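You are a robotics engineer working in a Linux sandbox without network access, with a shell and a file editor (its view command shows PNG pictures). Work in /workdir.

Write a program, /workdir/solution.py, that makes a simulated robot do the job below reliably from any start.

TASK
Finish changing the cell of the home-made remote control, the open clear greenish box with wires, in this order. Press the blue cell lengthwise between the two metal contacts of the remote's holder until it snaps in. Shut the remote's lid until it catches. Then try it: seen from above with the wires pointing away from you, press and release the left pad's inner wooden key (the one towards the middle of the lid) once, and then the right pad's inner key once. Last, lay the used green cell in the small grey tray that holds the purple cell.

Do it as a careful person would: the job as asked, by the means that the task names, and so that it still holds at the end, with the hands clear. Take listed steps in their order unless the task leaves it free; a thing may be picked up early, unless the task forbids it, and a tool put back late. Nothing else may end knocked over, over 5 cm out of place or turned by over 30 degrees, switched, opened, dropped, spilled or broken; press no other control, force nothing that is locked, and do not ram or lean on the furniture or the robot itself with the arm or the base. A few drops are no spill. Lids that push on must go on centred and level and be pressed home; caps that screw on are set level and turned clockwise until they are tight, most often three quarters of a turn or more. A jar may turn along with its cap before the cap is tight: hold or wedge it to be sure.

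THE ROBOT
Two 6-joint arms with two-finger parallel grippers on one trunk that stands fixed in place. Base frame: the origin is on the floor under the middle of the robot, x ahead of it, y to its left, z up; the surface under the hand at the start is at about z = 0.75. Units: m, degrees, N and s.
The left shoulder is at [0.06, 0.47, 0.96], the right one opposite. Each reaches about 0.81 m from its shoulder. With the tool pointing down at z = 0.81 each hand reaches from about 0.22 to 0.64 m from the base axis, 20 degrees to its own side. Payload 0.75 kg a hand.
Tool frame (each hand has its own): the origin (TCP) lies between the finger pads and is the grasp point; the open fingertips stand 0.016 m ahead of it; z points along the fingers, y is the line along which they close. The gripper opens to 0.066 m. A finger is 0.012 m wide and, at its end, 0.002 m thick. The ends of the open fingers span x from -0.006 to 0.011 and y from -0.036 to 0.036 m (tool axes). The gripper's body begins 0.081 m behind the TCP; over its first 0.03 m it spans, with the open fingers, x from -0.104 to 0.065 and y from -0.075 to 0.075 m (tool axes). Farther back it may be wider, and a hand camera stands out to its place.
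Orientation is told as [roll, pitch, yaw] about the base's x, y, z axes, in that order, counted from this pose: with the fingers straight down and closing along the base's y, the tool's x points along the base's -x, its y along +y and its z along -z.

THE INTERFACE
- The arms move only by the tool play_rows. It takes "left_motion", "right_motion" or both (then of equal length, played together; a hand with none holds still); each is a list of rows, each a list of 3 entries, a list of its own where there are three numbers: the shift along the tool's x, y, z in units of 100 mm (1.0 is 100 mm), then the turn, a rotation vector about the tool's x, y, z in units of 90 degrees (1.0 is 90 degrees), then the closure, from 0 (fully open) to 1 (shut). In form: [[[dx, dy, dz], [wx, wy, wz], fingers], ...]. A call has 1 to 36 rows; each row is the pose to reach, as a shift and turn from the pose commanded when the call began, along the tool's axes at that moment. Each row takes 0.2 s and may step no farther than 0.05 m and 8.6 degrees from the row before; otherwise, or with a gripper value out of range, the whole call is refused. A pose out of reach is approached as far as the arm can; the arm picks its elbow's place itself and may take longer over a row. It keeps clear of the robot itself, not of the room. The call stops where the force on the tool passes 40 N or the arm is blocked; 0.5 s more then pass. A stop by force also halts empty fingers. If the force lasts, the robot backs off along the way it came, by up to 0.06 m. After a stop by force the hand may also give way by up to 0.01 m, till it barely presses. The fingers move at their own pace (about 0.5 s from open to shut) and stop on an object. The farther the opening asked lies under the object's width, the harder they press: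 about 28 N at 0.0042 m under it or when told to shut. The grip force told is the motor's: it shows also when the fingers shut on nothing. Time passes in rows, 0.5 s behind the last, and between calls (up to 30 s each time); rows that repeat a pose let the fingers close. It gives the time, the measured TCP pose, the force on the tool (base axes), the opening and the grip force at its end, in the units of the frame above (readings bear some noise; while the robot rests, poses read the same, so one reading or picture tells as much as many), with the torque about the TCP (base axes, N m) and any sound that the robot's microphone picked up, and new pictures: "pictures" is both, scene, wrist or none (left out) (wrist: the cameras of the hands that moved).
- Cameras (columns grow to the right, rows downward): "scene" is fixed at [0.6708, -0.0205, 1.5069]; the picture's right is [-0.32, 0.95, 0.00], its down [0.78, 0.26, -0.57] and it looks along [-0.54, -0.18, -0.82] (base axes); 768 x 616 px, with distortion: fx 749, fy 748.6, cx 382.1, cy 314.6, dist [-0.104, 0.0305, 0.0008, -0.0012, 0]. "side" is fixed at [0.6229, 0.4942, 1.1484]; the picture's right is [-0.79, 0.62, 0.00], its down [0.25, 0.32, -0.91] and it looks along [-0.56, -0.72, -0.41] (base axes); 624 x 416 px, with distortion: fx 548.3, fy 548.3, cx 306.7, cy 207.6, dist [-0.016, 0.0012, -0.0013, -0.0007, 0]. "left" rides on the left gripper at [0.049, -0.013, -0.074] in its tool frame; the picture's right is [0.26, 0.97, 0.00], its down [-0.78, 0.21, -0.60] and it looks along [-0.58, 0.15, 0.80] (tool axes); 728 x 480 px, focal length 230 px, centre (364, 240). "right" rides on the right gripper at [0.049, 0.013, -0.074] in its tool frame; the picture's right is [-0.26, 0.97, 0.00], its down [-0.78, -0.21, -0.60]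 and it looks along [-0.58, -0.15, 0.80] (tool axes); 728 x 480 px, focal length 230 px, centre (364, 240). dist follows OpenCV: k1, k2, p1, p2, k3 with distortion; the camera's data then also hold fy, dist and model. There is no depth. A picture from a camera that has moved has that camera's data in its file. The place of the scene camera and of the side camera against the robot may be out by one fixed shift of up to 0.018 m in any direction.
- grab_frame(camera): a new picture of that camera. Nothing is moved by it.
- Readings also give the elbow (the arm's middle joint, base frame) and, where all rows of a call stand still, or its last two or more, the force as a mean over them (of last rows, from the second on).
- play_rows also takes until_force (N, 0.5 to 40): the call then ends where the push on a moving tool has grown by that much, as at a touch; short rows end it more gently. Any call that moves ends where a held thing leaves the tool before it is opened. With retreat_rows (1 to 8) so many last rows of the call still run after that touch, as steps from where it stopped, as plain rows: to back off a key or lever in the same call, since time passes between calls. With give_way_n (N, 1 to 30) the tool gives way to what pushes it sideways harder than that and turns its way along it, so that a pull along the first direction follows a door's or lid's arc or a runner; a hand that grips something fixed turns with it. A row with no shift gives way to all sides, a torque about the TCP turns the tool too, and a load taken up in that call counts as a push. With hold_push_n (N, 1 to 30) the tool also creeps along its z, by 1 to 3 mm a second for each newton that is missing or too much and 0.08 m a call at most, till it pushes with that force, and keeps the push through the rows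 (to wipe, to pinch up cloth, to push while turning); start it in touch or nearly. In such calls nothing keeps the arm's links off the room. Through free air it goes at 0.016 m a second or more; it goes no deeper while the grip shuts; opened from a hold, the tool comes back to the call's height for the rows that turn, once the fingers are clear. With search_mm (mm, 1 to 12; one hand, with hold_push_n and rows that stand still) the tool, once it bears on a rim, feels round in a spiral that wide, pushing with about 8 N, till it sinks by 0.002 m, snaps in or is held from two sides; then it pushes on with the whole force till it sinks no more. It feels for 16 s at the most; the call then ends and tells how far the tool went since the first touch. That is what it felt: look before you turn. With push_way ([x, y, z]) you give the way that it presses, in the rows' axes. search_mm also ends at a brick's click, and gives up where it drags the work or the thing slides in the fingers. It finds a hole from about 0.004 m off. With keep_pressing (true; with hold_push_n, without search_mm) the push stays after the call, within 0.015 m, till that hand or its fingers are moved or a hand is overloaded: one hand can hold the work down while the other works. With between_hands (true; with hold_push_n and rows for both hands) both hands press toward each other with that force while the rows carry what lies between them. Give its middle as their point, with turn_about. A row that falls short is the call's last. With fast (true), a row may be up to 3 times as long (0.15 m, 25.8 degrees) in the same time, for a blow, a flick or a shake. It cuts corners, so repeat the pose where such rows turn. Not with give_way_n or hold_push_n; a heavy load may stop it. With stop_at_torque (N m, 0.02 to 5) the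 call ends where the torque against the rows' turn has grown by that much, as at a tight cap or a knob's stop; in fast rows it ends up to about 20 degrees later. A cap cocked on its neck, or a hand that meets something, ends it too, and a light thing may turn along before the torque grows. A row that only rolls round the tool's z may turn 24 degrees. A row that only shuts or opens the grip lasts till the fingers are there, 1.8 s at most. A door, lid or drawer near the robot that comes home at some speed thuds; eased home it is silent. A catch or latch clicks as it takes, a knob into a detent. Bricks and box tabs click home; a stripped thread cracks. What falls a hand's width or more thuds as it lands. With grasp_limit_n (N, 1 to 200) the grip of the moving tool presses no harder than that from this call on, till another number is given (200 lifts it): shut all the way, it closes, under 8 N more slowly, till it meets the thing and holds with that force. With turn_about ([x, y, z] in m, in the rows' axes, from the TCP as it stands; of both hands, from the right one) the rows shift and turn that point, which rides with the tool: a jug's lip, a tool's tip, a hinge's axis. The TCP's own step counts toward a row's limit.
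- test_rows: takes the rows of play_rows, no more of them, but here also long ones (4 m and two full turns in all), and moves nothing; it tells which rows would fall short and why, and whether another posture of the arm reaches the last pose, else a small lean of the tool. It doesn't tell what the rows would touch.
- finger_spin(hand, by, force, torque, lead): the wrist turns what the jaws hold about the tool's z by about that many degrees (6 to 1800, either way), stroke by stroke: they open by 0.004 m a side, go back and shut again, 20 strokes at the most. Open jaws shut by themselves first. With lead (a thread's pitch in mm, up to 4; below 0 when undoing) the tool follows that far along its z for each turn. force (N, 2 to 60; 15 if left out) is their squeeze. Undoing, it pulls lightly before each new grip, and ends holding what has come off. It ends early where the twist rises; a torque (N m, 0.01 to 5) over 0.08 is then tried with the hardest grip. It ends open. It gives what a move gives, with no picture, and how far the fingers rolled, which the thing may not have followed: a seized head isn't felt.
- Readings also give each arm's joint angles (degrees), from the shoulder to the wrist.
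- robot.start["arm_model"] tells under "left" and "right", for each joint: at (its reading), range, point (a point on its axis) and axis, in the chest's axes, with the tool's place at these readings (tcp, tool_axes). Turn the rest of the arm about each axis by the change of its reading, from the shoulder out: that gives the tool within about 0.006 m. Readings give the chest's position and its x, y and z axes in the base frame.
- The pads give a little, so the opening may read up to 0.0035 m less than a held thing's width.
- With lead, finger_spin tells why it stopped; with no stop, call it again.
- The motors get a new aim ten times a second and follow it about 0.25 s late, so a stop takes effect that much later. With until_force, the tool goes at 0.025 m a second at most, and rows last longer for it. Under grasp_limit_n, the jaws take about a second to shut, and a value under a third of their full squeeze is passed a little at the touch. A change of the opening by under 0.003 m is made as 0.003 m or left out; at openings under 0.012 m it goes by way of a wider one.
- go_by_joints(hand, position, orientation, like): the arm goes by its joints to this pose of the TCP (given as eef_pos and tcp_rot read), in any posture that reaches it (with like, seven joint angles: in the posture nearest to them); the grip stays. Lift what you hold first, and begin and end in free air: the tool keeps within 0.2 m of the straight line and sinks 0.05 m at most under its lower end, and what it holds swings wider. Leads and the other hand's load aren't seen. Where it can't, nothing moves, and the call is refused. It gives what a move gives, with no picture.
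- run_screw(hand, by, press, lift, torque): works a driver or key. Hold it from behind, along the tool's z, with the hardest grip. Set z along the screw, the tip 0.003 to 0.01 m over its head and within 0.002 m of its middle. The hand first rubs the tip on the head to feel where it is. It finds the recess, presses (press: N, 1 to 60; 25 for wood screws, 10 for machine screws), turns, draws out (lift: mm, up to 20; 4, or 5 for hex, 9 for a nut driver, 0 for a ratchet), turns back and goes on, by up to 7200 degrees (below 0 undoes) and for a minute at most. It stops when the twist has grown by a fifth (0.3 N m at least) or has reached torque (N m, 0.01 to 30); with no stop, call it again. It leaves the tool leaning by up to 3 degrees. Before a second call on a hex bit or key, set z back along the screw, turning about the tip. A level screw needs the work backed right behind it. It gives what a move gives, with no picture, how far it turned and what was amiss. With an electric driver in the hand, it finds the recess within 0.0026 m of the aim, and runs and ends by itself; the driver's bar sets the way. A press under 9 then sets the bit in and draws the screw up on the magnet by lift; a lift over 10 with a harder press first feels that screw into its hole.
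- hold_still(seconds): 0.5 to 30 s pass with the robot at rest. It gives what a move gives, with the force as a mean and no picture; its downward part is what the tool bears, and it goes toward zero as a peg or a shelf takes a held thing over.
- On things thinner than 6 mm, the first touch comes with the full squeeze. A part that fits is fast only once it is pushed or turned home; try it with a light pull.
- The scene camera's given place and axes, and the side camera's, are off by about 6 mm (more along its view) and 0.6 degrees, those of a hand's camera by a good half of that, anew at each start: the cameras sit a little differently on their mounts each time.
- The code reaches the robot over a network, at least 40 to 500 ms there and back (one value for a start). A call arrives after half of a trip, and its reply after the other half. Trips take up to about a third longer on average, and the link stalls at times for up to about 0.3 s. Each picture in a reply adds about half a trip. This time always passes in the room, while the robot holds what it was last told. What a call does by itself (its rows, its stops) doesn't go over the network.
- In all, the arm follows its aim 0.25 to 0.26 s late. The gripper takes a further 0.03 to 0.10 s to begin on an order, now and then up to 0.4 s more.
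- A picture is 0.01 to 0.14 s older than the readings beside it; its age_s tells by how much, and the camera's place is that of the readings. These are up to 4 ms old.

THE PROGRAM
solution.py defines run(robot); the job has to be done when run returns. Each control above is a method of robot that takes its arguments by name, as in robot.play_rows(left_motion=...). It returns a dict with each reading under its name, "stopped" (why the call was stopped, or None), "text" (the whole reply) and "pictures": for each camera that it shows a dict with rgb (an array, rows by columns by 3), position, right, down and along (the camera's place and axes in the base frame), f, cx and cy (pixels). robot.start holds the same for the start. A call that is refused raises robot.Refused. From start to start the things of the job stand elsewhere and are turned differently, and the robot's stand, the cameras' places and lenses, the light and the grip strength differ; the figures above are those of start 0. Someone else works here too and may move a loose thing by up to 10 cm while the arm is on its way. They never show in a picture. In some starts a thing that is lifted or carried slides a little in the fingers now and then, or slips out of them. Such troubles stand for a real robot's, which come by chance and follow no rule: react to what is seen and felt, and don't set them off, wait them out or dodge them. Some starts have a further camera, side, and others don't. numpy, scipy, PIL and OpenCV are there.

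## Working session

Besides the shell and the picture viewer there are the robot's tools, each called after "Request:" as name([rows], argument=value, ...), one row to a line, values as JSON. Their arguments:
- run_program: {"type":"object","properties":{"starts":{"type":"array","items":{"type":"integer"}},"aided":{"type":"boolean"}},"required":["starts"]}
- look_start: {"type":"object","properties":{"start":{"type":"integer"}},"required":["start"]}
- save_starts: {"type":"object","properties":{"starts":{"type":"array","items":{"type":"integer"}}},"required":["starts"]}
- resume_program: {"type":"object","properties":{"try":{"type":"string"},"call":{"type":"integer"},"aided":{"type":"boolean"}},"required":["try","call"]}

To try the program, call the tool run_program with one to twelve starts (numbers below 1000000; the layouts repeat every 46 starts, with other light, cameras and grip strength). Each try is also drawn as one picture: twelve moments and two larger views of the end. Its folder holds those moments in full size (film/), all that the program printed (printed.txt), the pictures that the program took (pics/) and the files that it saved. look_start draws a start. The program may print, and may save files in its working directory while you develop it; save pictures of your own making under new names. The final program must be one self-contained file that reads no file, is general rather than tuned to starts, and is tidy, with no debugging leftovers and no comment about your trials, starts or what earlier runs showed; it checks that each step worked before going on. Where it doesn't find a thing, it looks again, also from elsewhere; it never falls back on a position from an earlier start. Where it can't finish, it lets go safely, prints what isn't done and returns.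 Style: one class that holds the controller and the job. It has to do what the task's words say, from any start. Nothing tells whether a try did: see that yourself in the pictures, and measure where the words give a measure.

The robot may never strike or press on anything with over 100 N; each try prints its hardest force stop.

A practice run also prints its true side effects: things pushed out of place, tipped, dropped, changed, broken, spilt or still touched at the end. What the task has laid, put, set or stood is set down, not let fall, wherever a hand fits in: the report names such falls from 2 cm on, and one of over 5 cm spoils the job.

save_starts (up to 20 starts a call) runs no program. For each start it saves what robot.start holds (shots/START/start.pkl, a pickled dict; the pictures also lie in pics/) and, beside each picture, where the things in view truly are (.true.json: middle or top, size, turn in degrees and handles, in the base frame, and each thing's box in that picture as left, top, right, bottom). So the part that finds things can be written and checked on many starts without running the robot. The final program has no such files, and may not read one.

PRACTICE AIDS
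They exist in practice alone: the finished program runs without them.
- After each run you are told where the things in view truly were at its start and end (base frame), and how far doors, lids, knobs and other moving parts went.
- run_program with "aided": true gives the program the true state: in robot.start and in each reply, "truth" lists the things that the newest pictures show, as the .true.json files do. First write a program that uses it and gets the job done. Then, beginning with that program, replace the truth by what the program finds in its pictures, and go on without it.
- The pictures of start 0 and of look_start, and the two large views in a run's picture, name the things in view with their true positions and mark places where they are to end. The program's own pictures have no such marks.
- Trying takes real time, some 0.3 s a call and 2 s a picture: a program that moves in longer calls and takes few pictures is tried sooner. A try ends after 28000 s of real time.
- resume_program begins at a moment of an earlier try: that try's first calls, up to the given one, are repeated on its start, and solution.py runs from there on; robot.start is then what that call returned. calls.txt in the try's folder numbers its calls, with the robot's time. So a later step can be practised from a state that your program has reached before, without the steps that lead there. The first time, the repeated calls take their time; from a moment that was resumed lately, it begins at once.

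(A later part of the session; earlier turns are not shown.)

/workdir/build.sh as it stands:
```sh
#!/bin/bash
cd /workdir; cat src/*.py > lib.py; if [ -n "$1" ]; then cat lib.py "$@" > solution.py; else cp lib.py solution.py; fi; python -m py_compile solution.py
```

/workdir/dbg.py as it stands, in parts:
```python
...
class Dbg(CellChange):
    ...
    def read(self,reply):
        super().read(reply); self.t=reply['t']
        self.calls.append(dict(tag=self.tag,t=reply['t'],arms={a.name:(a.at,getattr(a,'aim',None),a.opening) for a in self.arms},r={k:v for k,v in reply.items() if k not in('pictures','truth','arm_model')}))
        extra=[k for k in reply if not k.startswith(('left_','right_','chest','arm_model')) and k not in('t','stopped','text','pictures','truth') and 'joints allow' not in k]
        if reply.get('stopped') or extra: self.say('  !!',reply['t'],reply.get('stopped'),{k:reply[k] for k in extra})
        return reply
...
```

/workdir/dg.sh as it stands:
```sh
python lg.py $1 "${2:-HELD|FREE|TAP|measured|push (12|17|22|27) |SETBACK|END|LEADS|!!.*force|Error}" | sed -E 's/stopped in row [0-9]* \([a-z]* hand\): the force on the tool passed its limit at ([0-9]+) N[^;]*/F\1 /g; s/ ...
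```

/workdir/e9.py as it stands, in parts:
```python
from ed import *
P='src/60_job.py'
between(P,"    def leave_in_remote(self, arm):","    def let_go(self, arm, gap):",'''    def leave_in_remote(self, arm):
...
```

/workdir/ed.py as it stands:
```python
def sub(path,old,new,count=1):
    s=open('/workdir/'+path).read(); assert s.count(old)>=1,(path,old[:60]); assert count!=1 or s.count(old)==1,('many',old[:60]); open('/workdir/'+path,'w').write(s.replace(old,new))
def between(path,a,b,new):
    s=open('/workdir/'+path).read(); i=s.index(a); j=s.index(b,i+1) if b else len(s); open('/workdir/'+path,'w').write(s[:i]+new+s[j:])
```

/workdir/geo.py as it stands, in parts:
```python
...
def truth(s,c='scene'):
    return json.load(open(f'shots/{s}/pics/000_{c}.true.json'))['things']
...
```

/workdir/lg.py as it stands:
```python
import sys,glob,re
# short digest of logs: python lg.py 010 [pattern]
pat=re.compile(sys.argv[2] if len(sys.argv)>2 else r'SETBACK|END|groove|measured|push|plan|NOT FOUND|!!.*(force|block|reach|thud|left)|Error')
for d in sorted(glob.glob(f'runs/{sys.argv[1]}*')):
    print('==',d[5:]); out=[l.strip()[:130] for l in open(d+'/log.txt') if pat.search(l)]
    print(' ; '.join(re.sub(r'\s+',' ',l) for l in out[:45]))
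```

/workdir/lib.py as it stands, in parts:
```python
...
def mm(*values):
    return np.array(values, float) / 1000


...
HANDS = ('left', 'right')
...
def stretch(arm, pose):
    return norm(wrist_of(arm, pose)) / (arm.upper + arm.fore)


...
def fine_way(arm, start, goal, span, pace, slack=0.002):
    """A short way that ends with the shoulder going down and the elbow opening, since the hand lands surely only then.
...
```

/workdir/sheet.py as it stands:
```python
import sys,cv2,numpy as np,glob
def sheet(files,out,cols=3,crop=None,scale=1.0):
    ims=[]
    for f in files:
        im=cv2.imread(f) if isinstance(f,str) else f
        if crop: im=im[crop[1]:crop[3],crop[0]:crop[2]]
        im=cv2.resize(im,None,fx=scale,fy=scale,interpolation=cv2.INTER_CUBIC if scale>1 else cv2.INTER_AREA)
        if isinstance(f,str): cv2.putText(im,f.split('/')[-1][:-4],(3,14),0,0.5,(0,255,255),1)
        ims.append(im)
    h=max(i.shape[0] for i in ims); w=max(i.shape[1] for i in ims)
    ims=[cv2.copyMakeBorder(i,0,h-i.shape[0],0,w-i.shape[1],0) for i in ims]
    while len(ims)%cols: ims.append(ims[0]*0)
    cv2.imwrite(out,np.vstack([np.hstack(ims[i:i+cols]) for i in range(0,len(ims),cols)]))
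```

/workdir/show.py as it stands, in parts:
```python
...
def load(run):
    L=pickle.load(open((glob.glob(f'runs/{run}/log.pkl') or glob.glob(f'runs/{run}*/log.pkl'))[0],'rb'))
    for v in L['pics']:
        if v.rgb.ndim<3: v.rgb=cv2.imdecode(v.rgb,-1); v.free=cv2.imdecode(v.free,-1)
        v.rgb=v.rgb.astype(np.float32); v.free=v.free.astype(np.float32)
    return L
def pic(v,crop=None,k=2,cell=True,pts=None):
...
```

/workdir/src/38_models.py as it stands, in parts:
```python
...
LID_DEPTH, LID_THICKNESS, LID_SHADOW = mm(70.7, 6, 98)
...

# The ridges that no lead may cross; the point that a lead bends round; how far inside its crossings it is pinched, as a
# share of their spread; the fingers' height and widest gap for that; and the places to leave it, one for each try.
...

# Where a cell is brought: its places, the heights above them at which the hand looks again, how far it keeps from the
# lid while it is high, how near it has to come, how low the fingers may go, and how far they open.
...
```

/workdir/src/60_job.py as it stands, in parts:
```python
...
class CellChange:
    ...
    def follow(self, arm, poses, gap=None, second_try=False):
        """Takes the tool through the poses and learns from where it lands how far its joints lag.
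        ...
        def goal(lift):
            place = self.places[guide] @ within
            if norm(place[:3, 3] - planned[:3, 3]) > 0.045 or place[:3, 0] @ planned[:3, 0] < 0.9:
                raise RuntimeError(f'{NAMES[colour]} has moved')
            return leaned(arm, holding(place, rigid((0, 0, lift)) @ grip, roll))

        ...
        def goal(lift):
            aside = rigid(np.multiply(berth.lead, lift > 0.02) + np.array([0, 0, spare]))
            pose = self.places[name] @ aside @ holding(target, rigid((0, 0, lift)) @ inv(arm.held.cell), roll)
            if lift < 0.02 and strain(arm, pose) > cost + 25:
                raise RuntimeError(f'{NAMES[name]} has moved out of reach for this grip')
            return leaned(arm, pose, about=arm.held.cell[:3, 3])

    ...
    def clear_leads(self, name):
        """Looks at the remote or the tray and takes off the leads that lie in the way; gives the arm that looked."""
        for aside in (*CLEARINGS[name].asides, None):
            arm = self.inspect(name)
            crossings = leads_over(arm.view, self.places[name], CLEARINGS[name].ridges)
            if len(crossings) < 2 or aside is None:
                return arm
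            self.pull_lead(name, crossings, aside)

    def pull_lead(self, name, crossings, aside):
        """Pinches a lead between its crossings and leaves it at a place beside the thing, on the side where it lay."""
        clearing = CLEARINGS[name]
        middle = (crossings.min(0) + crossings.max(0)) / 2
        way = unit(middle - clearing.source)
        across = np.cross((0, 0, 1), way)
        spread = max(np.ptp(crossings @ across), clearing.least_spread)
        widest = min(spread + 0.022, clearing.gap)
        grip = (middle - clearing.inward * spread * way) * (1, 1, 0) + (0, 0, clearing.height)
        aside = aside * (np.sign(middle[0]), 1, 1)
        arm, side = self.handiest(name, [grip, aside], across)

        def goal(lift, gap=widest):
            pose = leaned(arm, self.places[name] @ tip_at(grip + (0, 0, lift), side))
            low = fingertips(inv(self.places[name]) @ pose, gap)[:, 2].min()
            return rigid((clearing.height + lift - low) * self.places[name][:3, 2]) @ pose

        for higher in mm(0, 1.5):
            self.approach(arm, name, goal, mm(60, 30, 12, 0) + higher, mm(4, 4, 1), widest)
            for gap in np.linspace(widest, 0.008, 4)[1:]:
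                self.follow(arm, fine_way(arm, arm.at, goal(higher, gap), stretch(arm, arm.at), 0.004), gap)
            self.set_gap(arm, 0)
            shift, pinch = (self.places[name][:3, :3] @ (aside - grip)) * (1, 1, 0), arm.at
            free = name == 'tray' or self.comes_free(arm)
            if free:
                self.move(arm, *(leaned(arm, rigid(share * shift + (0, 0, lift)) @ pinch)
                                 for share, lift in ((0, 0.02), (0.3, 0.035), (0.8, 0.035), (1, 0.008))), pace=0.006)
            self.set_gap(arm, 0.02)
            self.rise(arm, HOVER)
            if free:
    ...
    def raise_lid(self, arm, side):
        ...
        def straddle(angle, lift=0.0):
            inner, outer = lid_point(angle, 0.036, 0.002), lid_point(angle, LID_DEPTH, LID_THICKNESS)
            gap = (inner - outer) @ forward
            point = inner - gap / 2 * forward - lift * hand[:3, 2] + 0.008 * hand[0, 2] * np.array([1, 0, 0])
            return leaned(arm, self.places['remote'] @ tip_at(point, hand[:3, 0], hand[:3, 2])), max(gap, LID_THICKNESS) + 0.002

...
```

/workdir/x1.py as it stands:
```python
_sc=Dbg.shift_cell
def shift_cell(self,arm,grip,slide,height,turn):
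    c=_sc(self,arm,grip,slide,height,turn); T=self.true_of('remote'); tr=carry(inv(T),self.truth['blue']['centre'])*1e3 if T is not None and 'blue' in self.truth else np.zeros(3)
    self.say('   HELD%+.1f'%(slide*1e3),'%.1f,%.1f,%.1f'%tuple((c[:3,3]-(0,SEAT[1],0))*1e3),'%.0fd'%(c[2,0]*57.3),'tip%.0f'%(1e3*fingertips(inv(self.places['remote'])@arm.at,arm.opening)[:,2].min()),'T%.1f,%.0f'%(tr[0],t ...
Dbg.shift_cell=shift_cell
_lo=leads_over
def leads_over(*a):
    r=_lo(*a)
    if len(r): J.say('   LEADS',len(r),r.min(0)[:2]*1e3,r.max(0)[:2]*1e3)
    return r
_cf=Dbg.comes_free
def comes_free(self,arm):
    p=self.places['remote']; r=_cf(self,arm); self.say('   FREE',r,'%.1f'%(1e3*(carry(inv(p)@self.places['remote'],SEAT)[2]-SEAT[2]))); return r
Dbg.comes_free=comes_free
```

```bash
cd /workdir; ./dg.sh 053 'FREE|TAP|measured|push (12|17|22|27) |SETBACK|LEADS|!!.*force|Error' 700; awk '/^raise_lid/{p=1} p' runs/053_start114/log.txt | cut -c1-150 | head -40
```

```text
== 053_start114
LEADS 39 [35.7 2.8] [47.3 32. ] ; FREE True -1.1 ; LEADS 12 [ 29. -29.] [47.3 32. ] ; FREE True -0.4 ; LEADS 16 [ 29. -29.] [47.3 32. ] ; FREE False 0.0 ; !! 156.8 F40 ; the  ; FREE True 4.4 ; FREE True 0.3 ; M0.99[-0.3 -22.8 13.9] [57.2 0.3 4.1] ; push 12 'snap' L24 ; !! 299.6 stopped in row 4 (right hand): the held thing left the tool; the commanded pose is now the measured one {'stops so far':  ; SETBACK 306.1 ('the remote is not where it was') ; SETBACK 399.5 ('the remote is not where it was') ; SETBACK 492.2 ('the remote is not where it was') ; SETBACK 584.4 ('the remote is not where it was') ; SETBACK 676.7 ('the remote is not where it was') ; SETBACK 768.7 ('the remote is not where it
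== 053_start22
LEADS 36 [35.7 2.8] [47.3 32. ] ; FREE True -1.3 ; FREE True -0.6 ; M0.99[0.1 -22.7 13.8] [57.3 -0.2 2. ] ; push 12 'snap' L26 ; TAP [2, 0] L27 F25 gap24 ; TAP [2, 0] L26 F19 gap24
== 053_start31
LEADS 2 [-48.7 20.9] [-48.7 21.4] ; FREE True 0.2 ; FREE True -0.2 ; M0.97[0.1 -22.1 13.8] [57.2 2.9 1.6] ; push 12 'snap' L8 ; TAP [2, 0] L23 F22 gap24 ; TAP [2, 0] L23 F20 gap24
== 053_start49
FREE True -0.6 ; M0.95[-0.1 -23. 14.1] [57.3 1.5 -0.2] ; push 12 'snap' L9 ; TAP [2, 0] L22 F18 gap24 ; TAP [2, 0] L25 F18 gap27
== 053_start52
FREE True 0.2 ; M0.95[-0.2 -22.2 16. ] [57.3 1.3 -1.8] ; push 12 '' L19 ; M0.91[-0.1 -21.7 11.5] [57.3 -0.7 1.6] ; push 17 'snap' L23 ; !! 177.9 F40 ; the  ; !! 185.8 stopped in row 3 (left hand): the held thing left the tool; the commanded pose is now the measured one {'stops so far': ' ; !! 188.0 stopped in row 3 (left hand): the held thing left the tool; the commanded pose is now the measured one {'stops so far': ' ; TAP [2, 0] L23 F31 gap24 ; TAP [2, 0] L35 F28 gap27
== 053_start68
LEADS 42 [35.2 2.3] [47.3 32. ] ; FREE True -1.3 ; LEADS 19 [ 29.6 -19.9] [47.3 32. ] ; FREE True -1.4 ; LEADS 17 [ 29.6 -19.9] [47.3 32. ] ; !! 105.4 F40 ; the  ; !! 108.4 F40 ; the  ; SETBACK 109.2 ('the left arm was stopped (F40 ; LEADS 20 [ 29. -24.9] [47.3 32. ] ; FREE True -1.4 ; LEADS 13 [ 26.5 -34. ] [47.3 32. ] ; FREE True -0.6 ; LEADS 13 [ 26.5 -34. ] [47.3 32. ] ; FREE False -0.0 ; FREE True 1.1 ; FREE True -0.2 ; M0.88[-1.2 -22.7 14.2] [57.3 1.9 1.4] ; push 12 '' L24 ; M0.93[-0.7 -22.2 10.9] [57.2 2.4 -3.2] ; push 17 'snap' L26 ; TAP [2, 0] L21 F23 gap21 ; TAP [2, 0] L8 F26 gap24
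== 053_start77
LEADS 6 [-48.7 20.4] [-37.9 32. ] ; !! 42.9 stopped in row 2 (right hand): the held thing left the tool; the commanded pose is now the measured one {'stopped in row 2 ; !! 45.3 stopped in row 2 (right hand): the held thing left the tool; the commanded pose is now the measured one {'stopped in row 2 ; FREE True 3.9 ; LEADS 6 [-34.3 32. ] [-31.8 32. ] ; FREE True 0.1 ; FREE True -0.3 ; M0.98[0.2 -22.3 14.1] [57.2 3.2 -1.3] ; push 12 'snap' L3 ; TAP [2, 0] L25 F24 gap29 ; TAP [2, 0] L24 F21 gap24
raise_lid right t=283/334
  !! 285.8 None {'stops so far': '1, the hardest at 40 N'}
   65 right remote [0.77] 0.1s d[ 0.6 -0.7  0.6] tip[  0.3 -57.9 107.3] lid 125 rc [374  13] 55
  !! 288.2 None {'stops so far': '1, the hardest at 40 N'}
   66 right remote [0.76] 0.2s d[-0.3 -0.3  0.1] tip[  2.4 -66.1  77.8] lid 125 rc [374  13] 55
  !! 290.7 None {'stops so far': '1, the hardest at 40 N'}
   67 right remote [0.71] 0.3s d[ 0.2 -0.4  0.4] tip[  1.8 -70.2  45.6] lid 125 rc [374  13] 55
  !! 292.6 None {'stops so far': '1, the hardest at 40 N'}
  !! 294.2 None {'stops so far': '1, the hardest at 40 N'}
     move right 294.2 2 err [ 0.4 -2.2 -3.7] str 0.958 lean 10
  !! 296.0 None {'stops so far': '1, the hardest at 40 N'}
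     move right 296.0 3 err [ 1.6 -1.7  2.2] str 0.957 lean 10
  !! 297.6 None {'stops so far': '1, the hardest at 40 N'}
  !! 299.6 stopped in row 4 (right hand): the held thing left the tool; the commanded pose is now the measured one {'stops so far': '1, the hardest at
  !! 300.7 None {'stops so far': '1, the hardest at 40 N'}
     move right 300.7 2 err [-2.3 -0.3 -4.2] str 0.954 lean 10
  !! 302.5 None {'stops so far': '1, the hardest at 40 N'}
  !! 304.1 None {'stops so far': '1, the hardest at 40 N'}
  !! 306.1 None {'stops so far': '1, the hardest at 40 N'}
     move right 306.1 5 err [ 1.9 -1.8  2.4] str 0.947 lean 11
swing_lid right t=306/364
   68 right remote [0.09, 0.59] 1.9s NOT FOUND
SETBACK 306.1 RuntimeError('the remote is not where it was')
recover t=306/366
inspect remote t=306/366
 survey remote t=306/366
  !! 311.6 None {'stops so far': '1, the hardest at 40 N'}
     move right 311.6 11 err [1.  0.  5.2] str 0.566 lean 0
   69 scene remote [0.6, 0.23] 1.6s NOT FOUND
   70 side remote [0.36, 0.26] 1.9s NOT FOUND
  !! 318.2 None {'stops so far': '1, the hardest at 40 N'}
   71 left remote [0.37, 0.41] 1.1s NOT FOUND
  !! 322.5 None {'stops so far': '1, the hardest at 40 N'}
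     move left 322.5 8 err [-0.7 -1.5  6.3] str 0.566 lean 0
  !! 326.0 None {'stops so far': '1, the hardest at 40 N'}
     move right 326.0 10 err [-3.6 -2.   2.5] str 0.825 lean 0
   72 right remote [0.1, 0.22] 1.2s NOT FOUND
  !! 330.4 None {'stops so far': '1, the hardest at 40 N'}
     move right 330.4 8 err [-2.3 -0.9  3.8] str 0.566 lean 0
  !! 334.2 None {'stops so far': '1, the hardest at 40 N'}
```

```bash
cd /workdir && sed -i "s/and 'joints allow' not in k\]/and 'joints allow' not in k and 'stops so far' not in k]/" dbg.py && python - <<'E'
from show import *
P=load('053_start114')['pics']
ims=[]
for n in (10,64,67,68,69,70):
    v=P[n]; v.rgb=np.clip(v.rgb*1.3,0,255)
    crop=(200,100,560,380) if v.cam in HANDS else (310,190,490,330) if v.cam=='scene' else (200,150,380,290)
    ims.append(pic(v,crop,1.2 if v.cam in HANDS else 2.4,cell=False)); print(n,v.truth['remote control'])
sheet(ims,'v/a.png',3)
E
```

```text
10 {'name': 'remote control', 'centre': [0.399, 0.014, 0.779], 'size': [0.099, 0.074, 0.019], 'yaw': 56.0, 'tilt': 32, 'foot_top_z': [0.75, 0.809]}
64 {'name': 'remote control', 'centre': [0.374, 0.013, 0.774], 'size': [0.099, 0.074, 0.019], 'yaw': 55.0, 'tilt': 21, 'foot_top_z': [0.75, 0.797]}
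67 {'name': 'remote control', 'centre': [0.374, 0.013, 0.774], 'size': [0.099, 0.074, 0.019], 'yaw': 55.0, 'tilt': 21, 'foot_top_z': [0.75, 0.797]}
68 {'name': 'remote control', 'centre': [0.381, 0.007, 0.789], 'size': [0.099, 0.074, 0.019], 'yaw': 54.0, 'tilt': 66, 'foot_top_z': [0.75, 0.828]}
69 {'name': 'remote control', 'centre': [0.381, 0.007, 0.789], 'size': [0.099, 0.074, 0.019], 'yaw': 54.0, 'tilt': 66, 'foot_top_z': [0.75, 0.828]}
70 {'name': 'remote control', 'centre': [0.381, 0.007, 0.789], 'size': [0.099, 0.074, 0.019], 'yaw': 54.0, 'tilt': 66, 'foot_top_z': [0.75, 0.828]}
```

View /workdir/v/a.png

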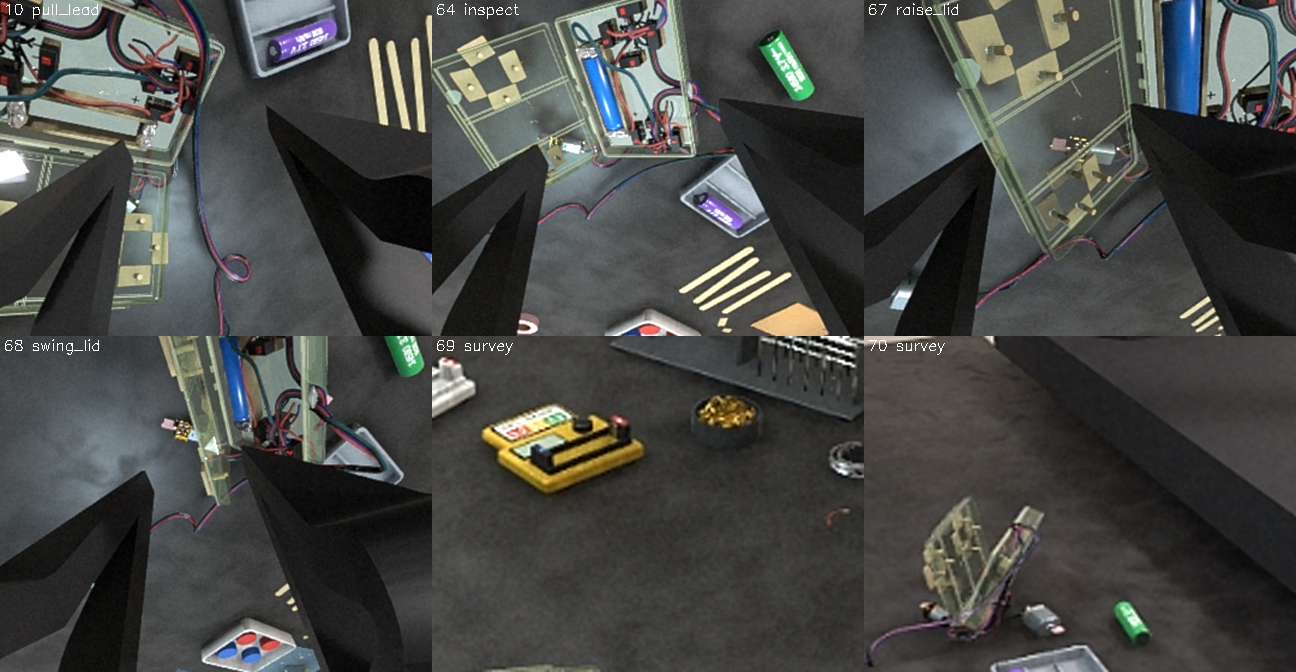

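```bash
cd /workdir && python - <<'E'
from show import *
import collections
for d in sorted(glob.glob('runs/05[23]_*')):
    L=pickle.load(open(d+'/log.pkl','rb'))
    print(d[5:],[(c['tag'],c['r']['heard']) for c in L['calls'] if c['r'].get('heard') and c['tag'] not in('try_key',)], [c['tag'] for c in L['calls'] if 'left the tool' in str(c['r'].get('stopped'))])
E
sed -n 1,30p src/37_models.py | cut -c1-170; grep -c "left the tool" runs/048*/log.txt
```

```text
052_start22 [] []
052_start31 [] []
052_start55 [] []
052_start68 [] []
052_start7 [] []
052_start9 [] []
053_start114 [('press_cell', 'snap')] ['raise_lid']
053_start22 [('press_cell', 'snap'), ('press_lid', 'click')] []
053_start31 [('press_cell', 'snap'), ('press_lid', 'click')] []
053_start49 [('press_cell', 'snap'), ('press_lid', 'click')] []
053_start52 [('press_cell', 'snap'), ('press_lid', 'click')] ['raise_lid', 'raise_lid']
053_start68 [('press_cell', 'snap'), ('press_lid', 'click')] []
053_start77 [('press_cell', 'snap'), ('press_lid', 'click')] ['pull_lead', 'pull_lead']
# ---------------------------------------------------------------- the remote and the tray (mm)
# The remote's x axis points to the right and its y axis towards the wires; z counts from its underside.
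# A box is (x0, x1, y0, y1, z0, z1, top colour, side colour), a wire is (width, colour, points).

FLOOR, WALL, RIM, SWITCH = (143, 154, 158), (82, 87, 70), (157, 163, 138), (49, 50, 55)
SWITCH_SIDE, PLUNGER, WOOD, WOOD_SIDE = (36, 30, 24), (214, 67, 48), (191, 175, 127), (63, 55, 33)
FOIL, FOIL_SIDE, RED, TEAL = (187, 187, 196), (67, 62, 51), (176, 84, 74), (41, 84, 111)
VIOLET, DARK, KNUCKLE, RIM_SHADE = (86, 59, 97), (56, 60, 64), (179, 183, 163), (116, 122, 94)

BOX_PARTS = parts_of([
    (-50.1, 48.4, -37.5, 33.3, 0, 0.6, WALL, None), (-47.6, 46.2, -35.4, 31, 0, 1, FLOOR, None),
    (-49.2, -47.8, -36.7, 32.7, 2, 14, RIM_SHADE, WALL), (46, 47.6, -36.6, 32.6, 2, 14, RIM_SHADE, WALL),
    (-49.1, 47.5, -36.7, -35.5, 2, 14, RIM_SHADE, WALL), (-49, 47.5, 31.4, 33.4, 2, 14, RIM_SHADE, WALL),
    (-41.1, -28.7, -10.6, -4.8, 2, 11.6, SWITCH, SWITCH_SIDE), (-21.4, -15.7, -3.9, 8.5, 2, 10.9, SWITCH, SWITCH_SIDE),
    (-47.3, -41.5, 3, 15.5, 2, 12, SWITCH, SWITCH_SIDE), (-35.9, -23.2, 15.6, 21.9, 2, 11.8, SWITCH, SWITCH_SIDE),
    (25.4, 38.1, -10, -4.6, 2, 11.5, SWITCH, SWITCH_SIDE), (19.3, 25.4, 2.7, 15.3, 2, 11.8, SWITCH, SWITCH_SIDE),
    (40.2, 46, -2.7, 9.8, 2, 11.3, SWITCH, SWITCH_SIDE), (31.3, 44.3, 17.1, 23.1, 2, 10.3, SWITCH, SWITCH_SIDE),
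    (-30.6, 31.4, -14.5, -12.3, 2, 10, WOOD, WOOD_SIDE), (-30.5, 31.3, -32, -29.7, 2, 10.3, WOOD, WOOD_SIDE),
    (-32.4, -32, -28.7, -13.3, 2, 10.4, WOOD, WOOD_SIDE), (-31.4, -25.5, -29.9, -15.1, 2, 12, FOIL, FOIL_SIDE),
    (25.8, 32.1, -28.9, -13.8, 2, 11.8, FOIL, FOIL_SIDE), (-29.1, -14.8, -38.7, -37.1, 0, 13.5, KNUCKLE, None),
    (-9.9, -5.8, -39.7, -37.2, 0, 13.2, KNUCKLE, None), (1.1, 5.3, -39.7, -37.1, 0, 13.2, KNUCKLE, None),
    (13.1, 27.2, -38.7, -37.1, 0, 13.5, KNUCKLE, None), (-40.6, -30.3, 4.3, 13.5, 0, 4, DARK, None),
    (30.6, 39.6, 2.1, 14.9, 0, 5.4, DARK, None), (-2.3, 7.2, 33.4, 36.3, 0, 11.3, KNUCKLE, None),
    (33, 35.7, -8.9, -5.6, 0, 13.5, PLUNGER, None), (41.9, 45.2, 4.7, 7.2, 0, 12.6, PLUNGER, None),
    (20.7, 24.2, 5.1, 7.9, 0, 12.8, PLUNGER, None), (34.1, 36.8, 18.8, 22.1, 0, 12.7, PLUNGER, None),
    (-33.9, -31, -9.4, -5.9, 0, 13.2, PLUNGER, None), (-20.3, -16.9, 3.5, 6.4, 0, 12.9, PLUNGER, None),
    (-46.7, -43.5, 5.2, 8.1, 0, 12.9, PLUNGER, None), (-33.3, -30.7, 17.8, 21, 0, 12.7, PLUNGER, None),
], [
    (1.9, TEAL, [(-32.3, -25.5, 6.2), (-38.3, -29.1, 9.5), (-44.8, -26.8, 11.8), (-44.4, -19.9, 14.8), (-34.3, -14.1, 16.1),
     (-20.4, -10, 16), (-16, 0, 15.6), (-11.3, 5, 15.9), (6.6, 9, 14.7), (19.8, 10.3, 13.5)]),
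runs/048_start46/log.txt:0
runs/048_start47/log.txt:0
runs/048_start48/log.txt:1
runs/048_start49/log.txt:0
runs/048_start50/log.txt:0
runs/048_start51/log.txt:0
runs/048_start52/log.txt:2
runs/048_start53/log.txt:0
runs/048_start54/log.txt:1
runs/048_start55/log.txt:1
```

```bash
cd /workdir && python - <<'E'
from ed import *
J='src/60_job.py'
sub(J,"for aside in (*CLEARINGS[name].asides, None):","for pull in (*CLEARINGS[name].pulls, None):")
sub(J,"if len(crossings) < 2 or aside is None:","if len(crossings) < 2 or pull is None:")
sub(J,"self.pull_lead(name, crossings, aside)","self.pull_lead(name, crossings, *pull)")
sub(J,"def pull_lead(self, name, crossings, aside):","def pull_lead(self, name, crossings, outward, sink, aside):")
sub(J,"(middle - clearing.inward * spread * way)","(middle + outward * spread * way)")
sub(J,'''            for gap in np.linspace(widest, 0.008, 4)[1:]:
                self.follow(arm, fine_way(arm, arm.at, goal(higher, gap), stretch(arm, arm.at), 0.004), gap)
''','''            for gap, lift in ((0.6 * widest, 0), (0.3 * widest, 0), (0.008, 0), (0.008, -sink)):
                self.follow(arm, fine_way(arm, arm.at, goal(higher + lift, gap), stretch(arm, arm.at), 0.004), gap)
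''')
sub(J,"max(gap, LID_THICKNESS) + 0.002","max(gap, LID_THICKNESS) + 0.004")
between('src/38_models.py','# The ridges that no lead','# Where a cell is brought','''# The ridges that no lead may cross, the point that a lead bends round, and the fingers' height and widest gap for a pinch.
# Each pull tells how far outside its crossings the lead is pinched (as a share of their spread), how far the fingers
# may sink there, and where the lead is left.
CLEARINGS = {
    'remote': SimpleNamespace(
        ridges=[mm((x, y, 14), (to_x, to_y, 14)) for x, y, to_x, to_y in (
            (-48.7, -34, -48.7, 30), (-46, 32, -8, 32), (10, 32, 45, 32), (47.3, 30, 47.3, -34))],
        source=mm(0, -15, 14), least_spread=0.025, height=0.0145, gap=0.062,
        pulls=[(0.6, 0.005, mm(70, 90, 14)), (-0.25, 0, mm(50, 105, 14)), (-0.25, 0, mm(75, 80, 14))]),
    'tray': SimpleNamespace(
        ridges=[mm((-27, y, 8), (27, y, 8)) for y in (-11.3, 11.3)],
        source=mm(0, 0, 8), least_spread=0, height=0.01, gap=0.025,
        pulls=[(0, 0, mm(x, y, 8)) for x, y in ((80, 0), (90, -20), (90, 20))])}

''')
E
./build.sh dbg.py x1.py
```

```text
(no output)
```

Request:
run_program(starts=[114,68,160,123,101,16], aided=true)

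```text
start 114: the program ran to its end; ended at 495 s after 277 calls; force stops 0; side effects: none; picture: runs/054_start114/film.png
truly, at the start (base frame, m): remote control middle [0.399, 0.014, 0.779], turned 56.0 degrees; remote control lid middle [0.456, -0.025, 0.773], turned to 122.2 degrees (shut 0.0, open 125.0); left pad inner key middle [0.453, -0.044, 0.771], slid to -0.0 (shut 0.0, open 0.002); right pad inner key middle [0.477, -0.011, 0.773], slid to -0.0 (shut 0.0, open 0.002); lithium cell middle [0.303, 0.083, 0.757], turned -96.0 degrees; cell tray top [0.39, 0.15, 0.753], turned -90.0 degrees; lithium cell middle [0.414, 0.15, 0.761], turned -89.0 degrees; cell tray middle [0.39, 0.15, 0.757], turned -90.0 degrees; blue and red wire middle [0.425, 0.036, 0.765]; green and black wire middle [0.421, 0.036, 0.764]; near small motor flag middle [0.402, 0.03, 0.758], turned to -5.7 degrees (shut 0.0, open 360.0); near small motor middle [0.401, 0.025, 0.758], turned -9.0 degrees; craft stick middle [0.49, 0.235, 0.751], turned -87.0 degrees; blue and red wire middle [0.501, 0.044, 0.769]; green and black wire middle [0.505, 0.043, 0.768]; right pad outer key middle [0.491, 0.01, 0.774], slid to -0.0 (shut 0.0, open 0.002)
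truly, at the end (base frame, m): remote control middle [0.384, 0.045, 0.771], turned 39.0 degrees; remote control lid middle [0.386, 0.041, 0.781], turned to -0.0 degrees (shut 0.0, open 125.0); left pad inner key middle [0.369, 0.034, 0.787], slid to -0.0 (shut 0.0, open 0.002); right pad inner key middle [0.399, 0.061, 0.789], slid to -0.0 (shut 0.0, open 0.002); lithium cell middle [0.388, 0.147, 0.761], turned -88.0 degrees; cell tray top [0.389, 0.146, 0.753], turned -87.0 degrees; spare motor middle [0.44, -0.46, 0.758], turned -110.0 degrees; spare motor middle [0.435, -0.36, 0.758], turned -30.0 degrees; craft stick offcut middle [0.425, 0.352, 0.751], turned 10.0 degrees; solder coil middle [0.49, -0.39, 0.754], turned -90.0 degrees; cardboard plate middle [0.5, 0.44, 0.751], turned -86.0 degrees; craft stick middle [0.49, 0.316, 0.751], turned -82.0 degrees; craft stick middle [0.504, 0.289, 0.751], turned -87.0 degrees; pliers middle [0.455, -0.632, 0.756], turned -78.0 degrees; craft stick middle [0.497, 0.262, 0.751], turned -80.0 degrees; craft stick middle [0.49, 0.235, 0.751], turned -87.0 degrees
truly, parts that move: remote control lid turns from 0 (shut) to 125 (open) degrees: 122.2 at the start, -0 to 125 on the way, -0 at the end; left pad inner key slides from 0 (shut) to 2 (open) mm: -0 at the start, -0 to 1.5 on the way, -0 at the end; right pad inner key slides from 0 (shut) to 2 (open) mm: -0 at the start, -0 to 1.5 on the way, -0 at the end; near small motor flag turns from 0 (shut) to 360 (open) degrees: -5.7 at the start, -5.7 to 75796.6 on the way, 75796.6 at the end; right pad outer key slides from 0 (shut) to 2 (open) mm: -0 at the start, -0 to -0 on the way, -0 at the end; left pad outer key slides from 0 (shut) to 2 (open) mm: -0 at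 the start, -0 to -0 on the way, -0 at the end; left pad forward key slides from 0 (shut) to 2 (open) mm: -0 at the start, -0 to -0 on the way, -0 at the end; left pad reverse key slides from 0 (shut) to 2 (open) mm: -0 at the start, -0 to -0 on the way, -0 at the end
Setback: the hand did not settle at the tray.
Setback: the green cell has moved.
The job is done.

start 68: the program ran to its end; ended at 492 s after 299 calls; force stops 0; side effects: none; picture: runs/054_start68/film.png
truly, at the start (base frame, m): remote control middle [0.399, 0.014, 0.779], turned 56.0 degrees; remote control lid middle [0.456, -0.025, 0.773], turned to 122.2 degrees (shut 0.0, open 125.0); left pad inner key middle [0.453, -0.044, 0.771], slid to -0.0 (shut 0.0, open 0.002); right pad inner key middle [0.477, -0.011, 0.773], slid to -0.0 (shut 0.0, open 0.002); lithium cell middle [0.303, 0.083, 0.757], turned -96.0 degrees; cell tray top [0.39, 0.15, 0.753], turned -90.0 degrees; lithium cell middle [0.35, -0.12, 0.757], turned -90.0 degrees; left pad outer key middle [0.439, -0.068, 0.771], slid to -0.0 (shut 0.0, open 0.002); left pad forward key middle [0.457, -0.063, 0.777], slid to -0.0 (shut 0.0, open 0.002); left pad reverse key middle [0.436, -0.049, 0.765], slid to -0.0 (shut 0.0, open 0.002); cell tray middle [0.39, 0.15, 0.757], turned -90.0 degrees; lithium cell middle [0.414, 0.15, 0.761], turned -89.0 degrees; green and black wire middle [0.421, 0.036, 0.764]; blue and red wire middle [0.425, 0.036, 0.765]; right pad forward key middle [0.495, -0.008, 0.779], slid to -0.0 (shut 0.0, open 0.002); right pad reverse key middle [0.474, 0.006, 0.767], slid to -0.0 (shut 0.0, open 0.002)
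truly, at the end (base frame, m): remote control middle [0.389, 0.031, 0.77], turned 39.0 degrees; remote control lid middle [0.391, 0.028, 0.78], turned to -0.0 degrees (shut 0.0, open 125.0); left pad inner key middle [0.373, 0.02, 0.785], slid to -0.0 (shut 0.0, open 0.002); right pad inner key middle [0.404, 0.047, 0.787], slid to -0.0 (shut 0.0, open 0.002); lithium cell middle [0.392, 0.134, 0.761], turned -82.0 degrees; cell tray top [0.391, 0.137, 0.753], turned -82.0 degrees; wire snippet middle [0.415, -0.419, 0.751], turned -20.0 degrees; spare motor middle [0.44, -0.46, 0.758], turned -110.0 degrees; craft stick offcut middle [0.425, 0.352, 0.751], turned 10.0 degrees; spare motor middle [0.435, -0.36, 0.758], turned -30.0 degrees; craft stick offcut middle [0.425, 0.55, 0.751], turned -18.0 degrees; solder coil middle [0.49, -0.39, 0.754], turned -90.0 degrees; cardboard plate middle [0.5, 0.44, 0.751], turned -86.0 degrees; craft stick middle [0.49, 0.316, 0.751], turned -82.0 degrees; craft stick middle [0.504, 0.289, 0.751], turned -87.0 degrees; craft stick middle [0.497, 0.262, 0.751], turned -80.0 degrees
truly, parts that move: remote control lid turns from 0 (shut) to 125 (open) degrees: 122.2 at the start, -0 to 125 on the way, -0 at the end; left pad inner key slides from 0 (shut) to 2 (open) mm: -0 at the start, -0 to 1.5 on the way, -0 at the end; right pad inner key slides from 0 (shut) to 2 (open) mm: -0 at the start, -0 to 1.5 on the way, -0 at the end; left pad outer key slides from 0 (shut) to 2 (open) mm: -0 at the start, -0 to -0 on the way, -0 at the end; left pad forward key slides from 0 (shut) to 2 (open) mm: -0 at the start, -0 to -0 on the way, -0 at the end; left pad reverse key slides from 0 (shut) to 2 (open) mm: -0 at the start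, -0 to -0 on the way, -0 at the end; right pad forward key slides from 0 (shut) to 2 (open) mm: -0 at the start, -0 to -0 on the way, -0 at the end; right pad reverse key slides from 0 (shut) to 2 (open) mm: -0 at the start, -0 to -0 on the way, -0 at the end
Setback: the hand did not settle at the tray.
Setback: the hand did not settle at the tray.
The job is done.

start 160: the program ran to its end; ended at 488 s after 323 calls; force stops 0; side effects: none; picture: runs/054_start160/film.png
truly, at the start (base frame, m): remote control middle [0.399, 0.014, 0.779], turned 56.0 degrees; remote control lid middle [0.456, -0.025, 0.773], turned to 122.2 degrees (shut 0.0, open 125.0); left pad inner key middle [0.453, -0.044, 0.771], slid to -0.0 (shut 0.0, open 0.002); right pad inner key middle [0.477, -0.011, 0.773], slid to -0.0 (shut 0.0, open 0.002); lithium cell middle [0.303, 0.083, 0.757], turned -96.0 degrees; cell tray top [0.39, 0.15, 0.753], turned -90.0 degrees; lithium cell middle [0.414, 0.15, 0.761], turned -89.0 degrees; cell tray middle [0.39, 0.15, 0.757], turned -90.0 degrees; blue and red wire middle [0.425, 0.036, 0.765]; green and black wire middle [0.421, 0.036, 0.764]; near small motor flag middle [0.402, 0.03, 0.758], turned to -5.7 degrees (shut 0.0, open 360.0); craft stick middle [0.49, 0.235, 0.751], turned -87.0 degrees; blue and red wire middle [0.501, 0.044, 0.769]; green and black wire middle [0.505, 0.043, 0.768]; right pad outer key middle [0.491, 0.01, 0.774], slid to -0.0 (shut 0.0, open 0.002); right pad reverse key middle [0.474, 0.006, 0.767], slid to -0.0 (shut 0.0, open 0.002)
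truly, at the end (base frame, m): remote control middle [0.385, 0.037, 0.771], turned 37.0 degrees; remote control lid middle [0.386, 0.033, 0.781], turned to -0.0 degrees (shut 0.0, open 125.0); left pad inner key middle [0.369, 0.026, 0.787], slid to -0.0 (shut 0.0, open 0.002); right pad inner key middle [0.401, 0.052, 0.789], slid to -0.0 (shut 0.0, open 0.002); lithium cell middle [0.39, 0.149, 0.761], turned -91.0 degrees; cell tray top [0.39, 0.15, 0.753], turned -90.0 degrees; spare motor middle [0.44, -0.46, 0.758], turned -110.0 degrees; craft stick offcut middle [0.425, 0.352, 0.751], turned 10.0 degrees; spare motor middle [0.435, -0.36, 0.758], turned -30.0 degrees; craft stick offcut middle [0.425, 0.55, 0.751], turned -18.0 degrees; wire snippet middle [0.46, -0.33, 0.751], turned -70.0 degrees; solder coil middle [0.49, -0.39, 0.754], turned -90.0 degrees; cardboard plate middle [0.5, 0.44, 0.751], turned -86.0 degrees; craft stick middle [0.49, 0.316, 0.751], turned -82.0 degrees; craft stick middle [0.504, 0.289, 0.751], turned -87.0 degrees; pliers middle [0.454, -0.632, 0.756], turned -78.0 degrees
truly, parts that move: remote control lid turns from 0 (shut) to 125 (open) degrees: 122.2 at the start, -0 to 125 on the way, -0 at the end; left pad inner key slides from 0 (shut) to 2 (open) mm: -0 at the start, -0 to 1.5 on the way, -0 at the end; right pad inner key slides from 0 (shut) to 2 (open) mm: -0 at the start, -0 to 1.5 on the way, -0 at the end; near small motor flag turns from 0 (shut) to 360 (open) degrees: -5.7 at the start, -5.7 to 81578.4 on the way, 81578.4 at the end; right pad outer key slides from 0 (shut) to 2 (open) mm: -0 at the start, -0 to -0 on the way, -0 at the end; right pad reverse key slides from 0 (shut) to 2 (open) mm: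 -0 at the start, -0 to -0 on the way, -0 at the end; left pad outer key slides from 0 (shut) to 2 (open) mm: -0 at the start, -0 to -0 on the way, -0 at the end; left pad forward key slides from 0 (shut) to 2 (open) mm: -0 at the start, -0 to -0 on the way, -0 at the end
Setback: the remote is not where it was.
The job is done.

start 123: the program ran to its end; ended at 625 s after 341 calls; force stops 1, the hardest at 40 N; side effects: none; picture: runs/054_start123/film.png
truly, at the start (base frame, m): remote control middle [0.465, -0.027, 0.76], turned 110.0 degrees; remote control lid middle [0.523, -0.007, 0.792], turned to 121.1 degrees (shut 0.0, open 125.0); left pad inner key middle [0.537, -0.02, 0.795], slid to -0.0 (shut 0.0, open 0.002); right pad inner key middle [0.523, 0.018, 0.796], slid to -0.0 (shut 0.0, open 0.002); lithium cell middle [0.302, 0.051, 0.757], turned -80.0 degrees; cell tray top [0.39, 0.1, 0.753], turned -90.0 degrees; cell tray middle [0.39, 0.1, 0.757], turned -90.0 degrees; lithium cell middle [0.414, 0.1, 0.761], turned -89.0 degrees; lithium cell middle [0.35, -0.17, 0.757], turned -90.0 degrees; near small motor flag middle [0.41, -0.007, 0.759], turned to 2.7 degrees (shut 0.0, open 360.0); near small motor middle [0.411, -0.011, 0.76], turned 16.0 degrees; far small motor middle [0.374, -0.047, 0.758], turned -72.0 degrees; far small motor flag middle [0.379, -0.046, 0.758], turned to -0.0 degrees (shut 0.0, open 360.0); right pad outer key middle [0.514, 0.041, 0.796], slid to -0.0 (shut 0.0, open 0.002); blue and red wire middle [0.313, -0.027, 0.753]; far gear motor middle [0.359, -0.032, 0.755], turned -81.0 degrees
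truly, at the end (base frame, m): remote control middle [0.426, -0.199, 0.76], turned 120.0 degrees; remote control lid middle [0.427, -0.199, 0.77], turned to -0.0 degrees (shut 0.0, open 125.0); left pad inner key middle [0.431, -0.218, 0.775], slid to -0.0 (shut 0.0, open 0.002); right pad inner key middle [0.409, -0.184, 0.775], slid to -0.0 (shut 0.0, open 0.002); lithium cell middle [0.39, 0.101, 0.761], turned -90.0 degrees; cell tray top [0.39, 0.1, 0.753], turned -90.0 degrees; spare motor middle [0.435, -0.41, 0.758], turned -30.0 degrees; craft stick offcut middle [0.425, 0.5, 0.751], turned -18.0 degrees; blue and red wire middle [0.375, -0.263, 0.764]; green and black wire middle [0.373, -0.26, 0.764]; spare motor middle [0.44, -0.51, 0.758], turned -110.0 degrees; craft stick offcut middle [0.425, 0.302, 0.751], turned 10.0 degrees; near gear motor middle [0.42, -0.266, 0.756], turned 165.0 degrees; solder coil middle [0.49, -0.44, 0.754], turned -90.0 degrees; left pad forward key middle [0.425, -0.237, 0.775], slid to -0.0 (shut 0.0, open 0.002); left pad outer key middle [0.443, -0.243, 0.775], slid to -0.0 (shut 0.0, open 0.002)
truly, parts that move: remote control lid turns from 0 (shut) to 125 (open) degrees: 121.1 at the start, -0 to 125 on the way, -0 at the end; left pad inner key slides from 0 (shut) to 2 (open) mm: -0 at the start, -0 to 1.5 on the way, -0 at the end; right pad inner key slides from 0 (shut) to 2 (open) mm: -0 at the start, -0 to 1.5 on the way, -0 at the end; near small motor flag turns from 0 (shut) to 360 (open) degrees: 2.7 at the start, -0.9 to 53198.8 on the way, 53198.8 at the end; far small motor flag turns from 0 (shut) to 360 (open) degrees: -0 at the start, -2 to 56637.1 on the way, 56637.1 at the end; right pad outer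 key slides from 0 (shut) to 2 (open) mm: -0 at the start, -0 to -0 on the way, -0 at the end; far gear motor flag turns from 0 (shut) to 360 (open) degrees: -0 at the start, -0 to -0 on the way, -0 at the end; test button slides from 0 (shut) to 2 (open) mm: -0 at the start, -0 to -0 on the way, -0 at the end
Setback: the remote is not where it was.
Setback: the remote is not where it was.
Setback: the green cell is not where it was.
The job is done.

start 101: the program ran to its end; ended at 558 s after 304 calls; force stops 0; side effects: none; picture: runs/054_start101/film.png
truly, at the start (base frame, m): remote control middle [0.496, 0.001, 0.76], turned 97.0 degrees; remote control lid middle [0.557, 0.007, 0.792], turned to 120.3 degrees (shut 0.0, open 125.0); left pad inner key middle [0.567, -0.009, 0.795], slid to -0.0 (shut 0.0, open 0.002); right pad inner key middle [0.562, 0.031, 0.797], slid to -0.0 (shut 0.0, open 0.002); lithium cell middle [0.27, -0.059, 0.757], turned 41.0 degrees; cell tray top [0.34, 0.05, 0.753], turned -90.0 degrees; far gear motor flag middle [0.47, -0.103, 0.755], turned to -0.0 degrees (shut 0.0, open 360.0); far gear motor middle [0.488, -0.09, 0.755], turned 123.0 degrees; lithium cell middle [0.3, -0.22, 0.757], turned -90.0 degrees; green and black wire middle [0.476, -0.044, 0.764]; blue and red wire middle [0.486, -0.049, 0.763]; far small motor middle [0.419, -0.015, 0.758], turned -34.0 degrees; left pad outer key middle [0.571, -0.037, 0.797], slid to -0.0 (shut 0.0, open 0.002); left pad forward key middle [0.575, -0.022, 0.808], slid to -0.0 (shut 0.0, open 0.002); left pad reverse key middle [0.562, -0.024, 0.785], slid to -0.0 (shut 0.0, open 0.002); lithium cell middle [0.364, 0.05, 0.761], turned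 -89.0 degrees
truly, at the end (base frame, m): remote control middle [0.446, 0.034, 0.76], turned 75.0 degrees; remote control lid middle [0.448, 0.032, 0.774], turned to 6.0 degrees (shut 0.0, open 125.0); left pad inner key middle [0.437, 0.017, 0.78], slid to -0.0 (shut 0.0, open 0.002); right pad inner key middle [0.446, 0.056, 0.78], slid to -0.0 (shut 0.0, open 0.002); lithium cell middle [0.343, 0.04, 0.761], turned 85.0 degrees; cell tray top [0.342, 0.042, 0.753], turned -95.0 degrees; spare motor middle [0.385, -0.46, 0.758], turned -30.0 degrees; solder coil middle [0.44, -0.49, 0.754], turned -90.0 degrees; spare motor middle [0.39, -0.56, 0.758], turned -110.0 degrees; cardboard plate middle [0.45, 0.34, 0.751], turned -86.0 degrees; craft stick offcut middle [0.375, 0.252, 0.751], turned 10.0 degrees; brass tip cleaner middle [0.525, -0.465, 0.761], turned -90.0 degrees; craft stick middle [0.44, 0.216, 0.751], turned -82.0 degrees; test button middle [0.581, -0.392, 0.765], slid to -0.0 (shut 0.0, open 0.002); craft stick offcut middle [0.528, 0.272, 0.751], turned -155.0 degrees; cell tester middle [0.585, -0.372, 0.762], turned -98.0 degrees
truly, parts that move: remote control lid turns from 0 (shut) to 125 (open) degrees: 120.3 at the start, 0.1 to 124.6 on the way, 6 at the end; left pad inner key slides from 0 (shut) to 2 (open) mm: -0 at the start, -0 to 1.5 on the way, -0 at the end; right pad inner key slides from 0 (shut) to 2 (open) mm: -0 at the start, -0 to 1.5 on the way, -0 at the end; far gear motor flag turns from 0 (shut) to 360 (open) degrees: -0 at the start, -0 to -0 on the way, -0 at the end; left pad outer key slides from 0 (shut) to 2 (open) mm: -0 at the start, -0 to -0 on the way, -0 at the end; left pad forward key slides from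 0 (shut) to 2 (open) mm: -0 at the start, -0 to -0 on the way, -0 at the end; left pad reverse key slides from 0 (shut) to 2 (open) mm: -0 at the start, -0 to -0 on the way, -0 at the end; test button slides from 0 (shut) to 2 (open) mm: -0 at the start, -0 to -0 on the way, -0 at the end
Setback: the remote is not where it was.
Setback: the green cell has moved.
The job is done.

start 16: the program ran to its end; ended at 320 s after 207 calls; force stops 0; side effects: none; picture: runs/054_start16/film.png
truly, at the start (base frame, m): remote control middle [0.555, 0.03, 0.76], turned -169.0 degrees; remote control lid middle [0.544, 0.09, 0.792], turned to 120.2 degrees (shut 0.0, open 125.0); left pad inner key middle [0.559, 0.101, 0.795], slid to -0.0 (shut 0.0, open 0.002); right pad inner key middle [0.519, 0.094, 0.797], slid to -0.0 (shut 0.0, open 0.002); lithium cell middle [0.314, -0.003, 0.757], turned -3.0 degrees; cell tray top [0.39, 0.1, 0.753], turned -90.0 degrees; lithium cell middle [0.35, -0.17, 0.757], turned -90.0 degrees; near gear motor middle [0.475, -0.033, 0.755], turned 32.0 degrees; near gear motor flag middle [0.463, -0.014, 0.755], turned to 0.0 degrees (shut 0.0, open 360.0); near small motor middle [0.493, -0.025, 0.758], turned 14.0 degrees; near small motor flag middle [0.492, -0.02, 0.758], turned to -0.0 degrees (shut 0.0, open 360.0); cell tray middle [0.39, 0.1, 0.757], turned -90.0 degrees; lithium cell middle [0.414, 0.1, 0.761], turned -89.0 degrees; right pad forward key middle [0.506, 0.098, 0.809], slid to -0.0 (shut 0.0, open 0.002); right pad outer key middle [0.495, 0.089, 0.796], slid to -0.0 (shut 0.0, open 0.002); far gear motor middle [0.543, -0.075, 0.755], turned 5.0 degrees
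truly, at the end (base frame, m): remote control middle [0.554, 0.027, 0.76], turned -169.0 degrees; remote control lid middle [0.554, 0.029, 0.77], turned to -0.0 degrees (shut 0.0, open 125.0); left pad inner key middle [0.573, 0.026, 0.775], slid to -0.0 (shut 0.0, open 0.002); right pad inner key middle [0.533, 0.017, 0.775], slid to -0.0 (shut 0.0, open 0.002); lithium cell middle [0.391, 0.096, 0.761], turned -90.0 degrees; cell tray top [0.39, 0.1, 0.753], turned -90.0 degrees; spare motor middle [0.435, -0.41, 0.758], turned -30.0 degrees; craft stick offcut middle [0.425, 0.5, 0.751], turned -18.0 degrees; spare motor middle [0.44, -0.51, 0.758], turned -110.0 degrees; craft stick offcut middle [0.425, 0.302, 0.751], turned 10.0 degrees; solder coil middle [0.49, -0.44, 0.754], turned -90.0 degrees; cardboard plate middle [0.5, 0.39, 0.751], turned -86.0 degrees; craft stick middle [0.49, 0.266, 0.751], turned -82.0 degrees; cardboard plate middle [0.5, 0.57, 0.751], turned -97.0 degrees; brass tip cleaner middle [0.575, -0.415, 0.761], turned -90.0 degrees; craft stick middle [0.504, 0.239, 0.751], turned -87.0 degrees
truly, parts that move: remote control lid turns from 0 (shut) to 125 (open) degrees: 120.2 at the start, -0 to 122.8 on the way, -0 at the end; left pad inner key slides from 0 (shut) to 2 (open) mm: -0 at the start, -0 to 1.5 on the way, -0 at the end; right pad inner key slides from 0 (shut) to 2 (open) mm: -0 at the start, -0 to 1.5 on the way, -0 at the end; near gear motor flag turns from 0 (shut) to 360 (open) degrees: 0 at the start, 0 to 0 on the way, 0 at the end; near small motor flag turns from 0 (shut) to 360 (open) degrees: -0 at the start, -0 to 49299.2 on the way, 49299.2 at the end; right pad forward key slides from 0 (shut) to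 2 (open) mm: -0 at the start, -0 to -0 on the way, -0 at the end; right pad outer key slides from 0 (shut) to 2 (open) mm: -0 at the start, -0 to -0 on the way, -0 at the end; far gear motor flag turns from 0 (shut) to 360 (open) degrees: -0 at the start, -0 to -0 on the way, -0 at the end
The job is done.
```

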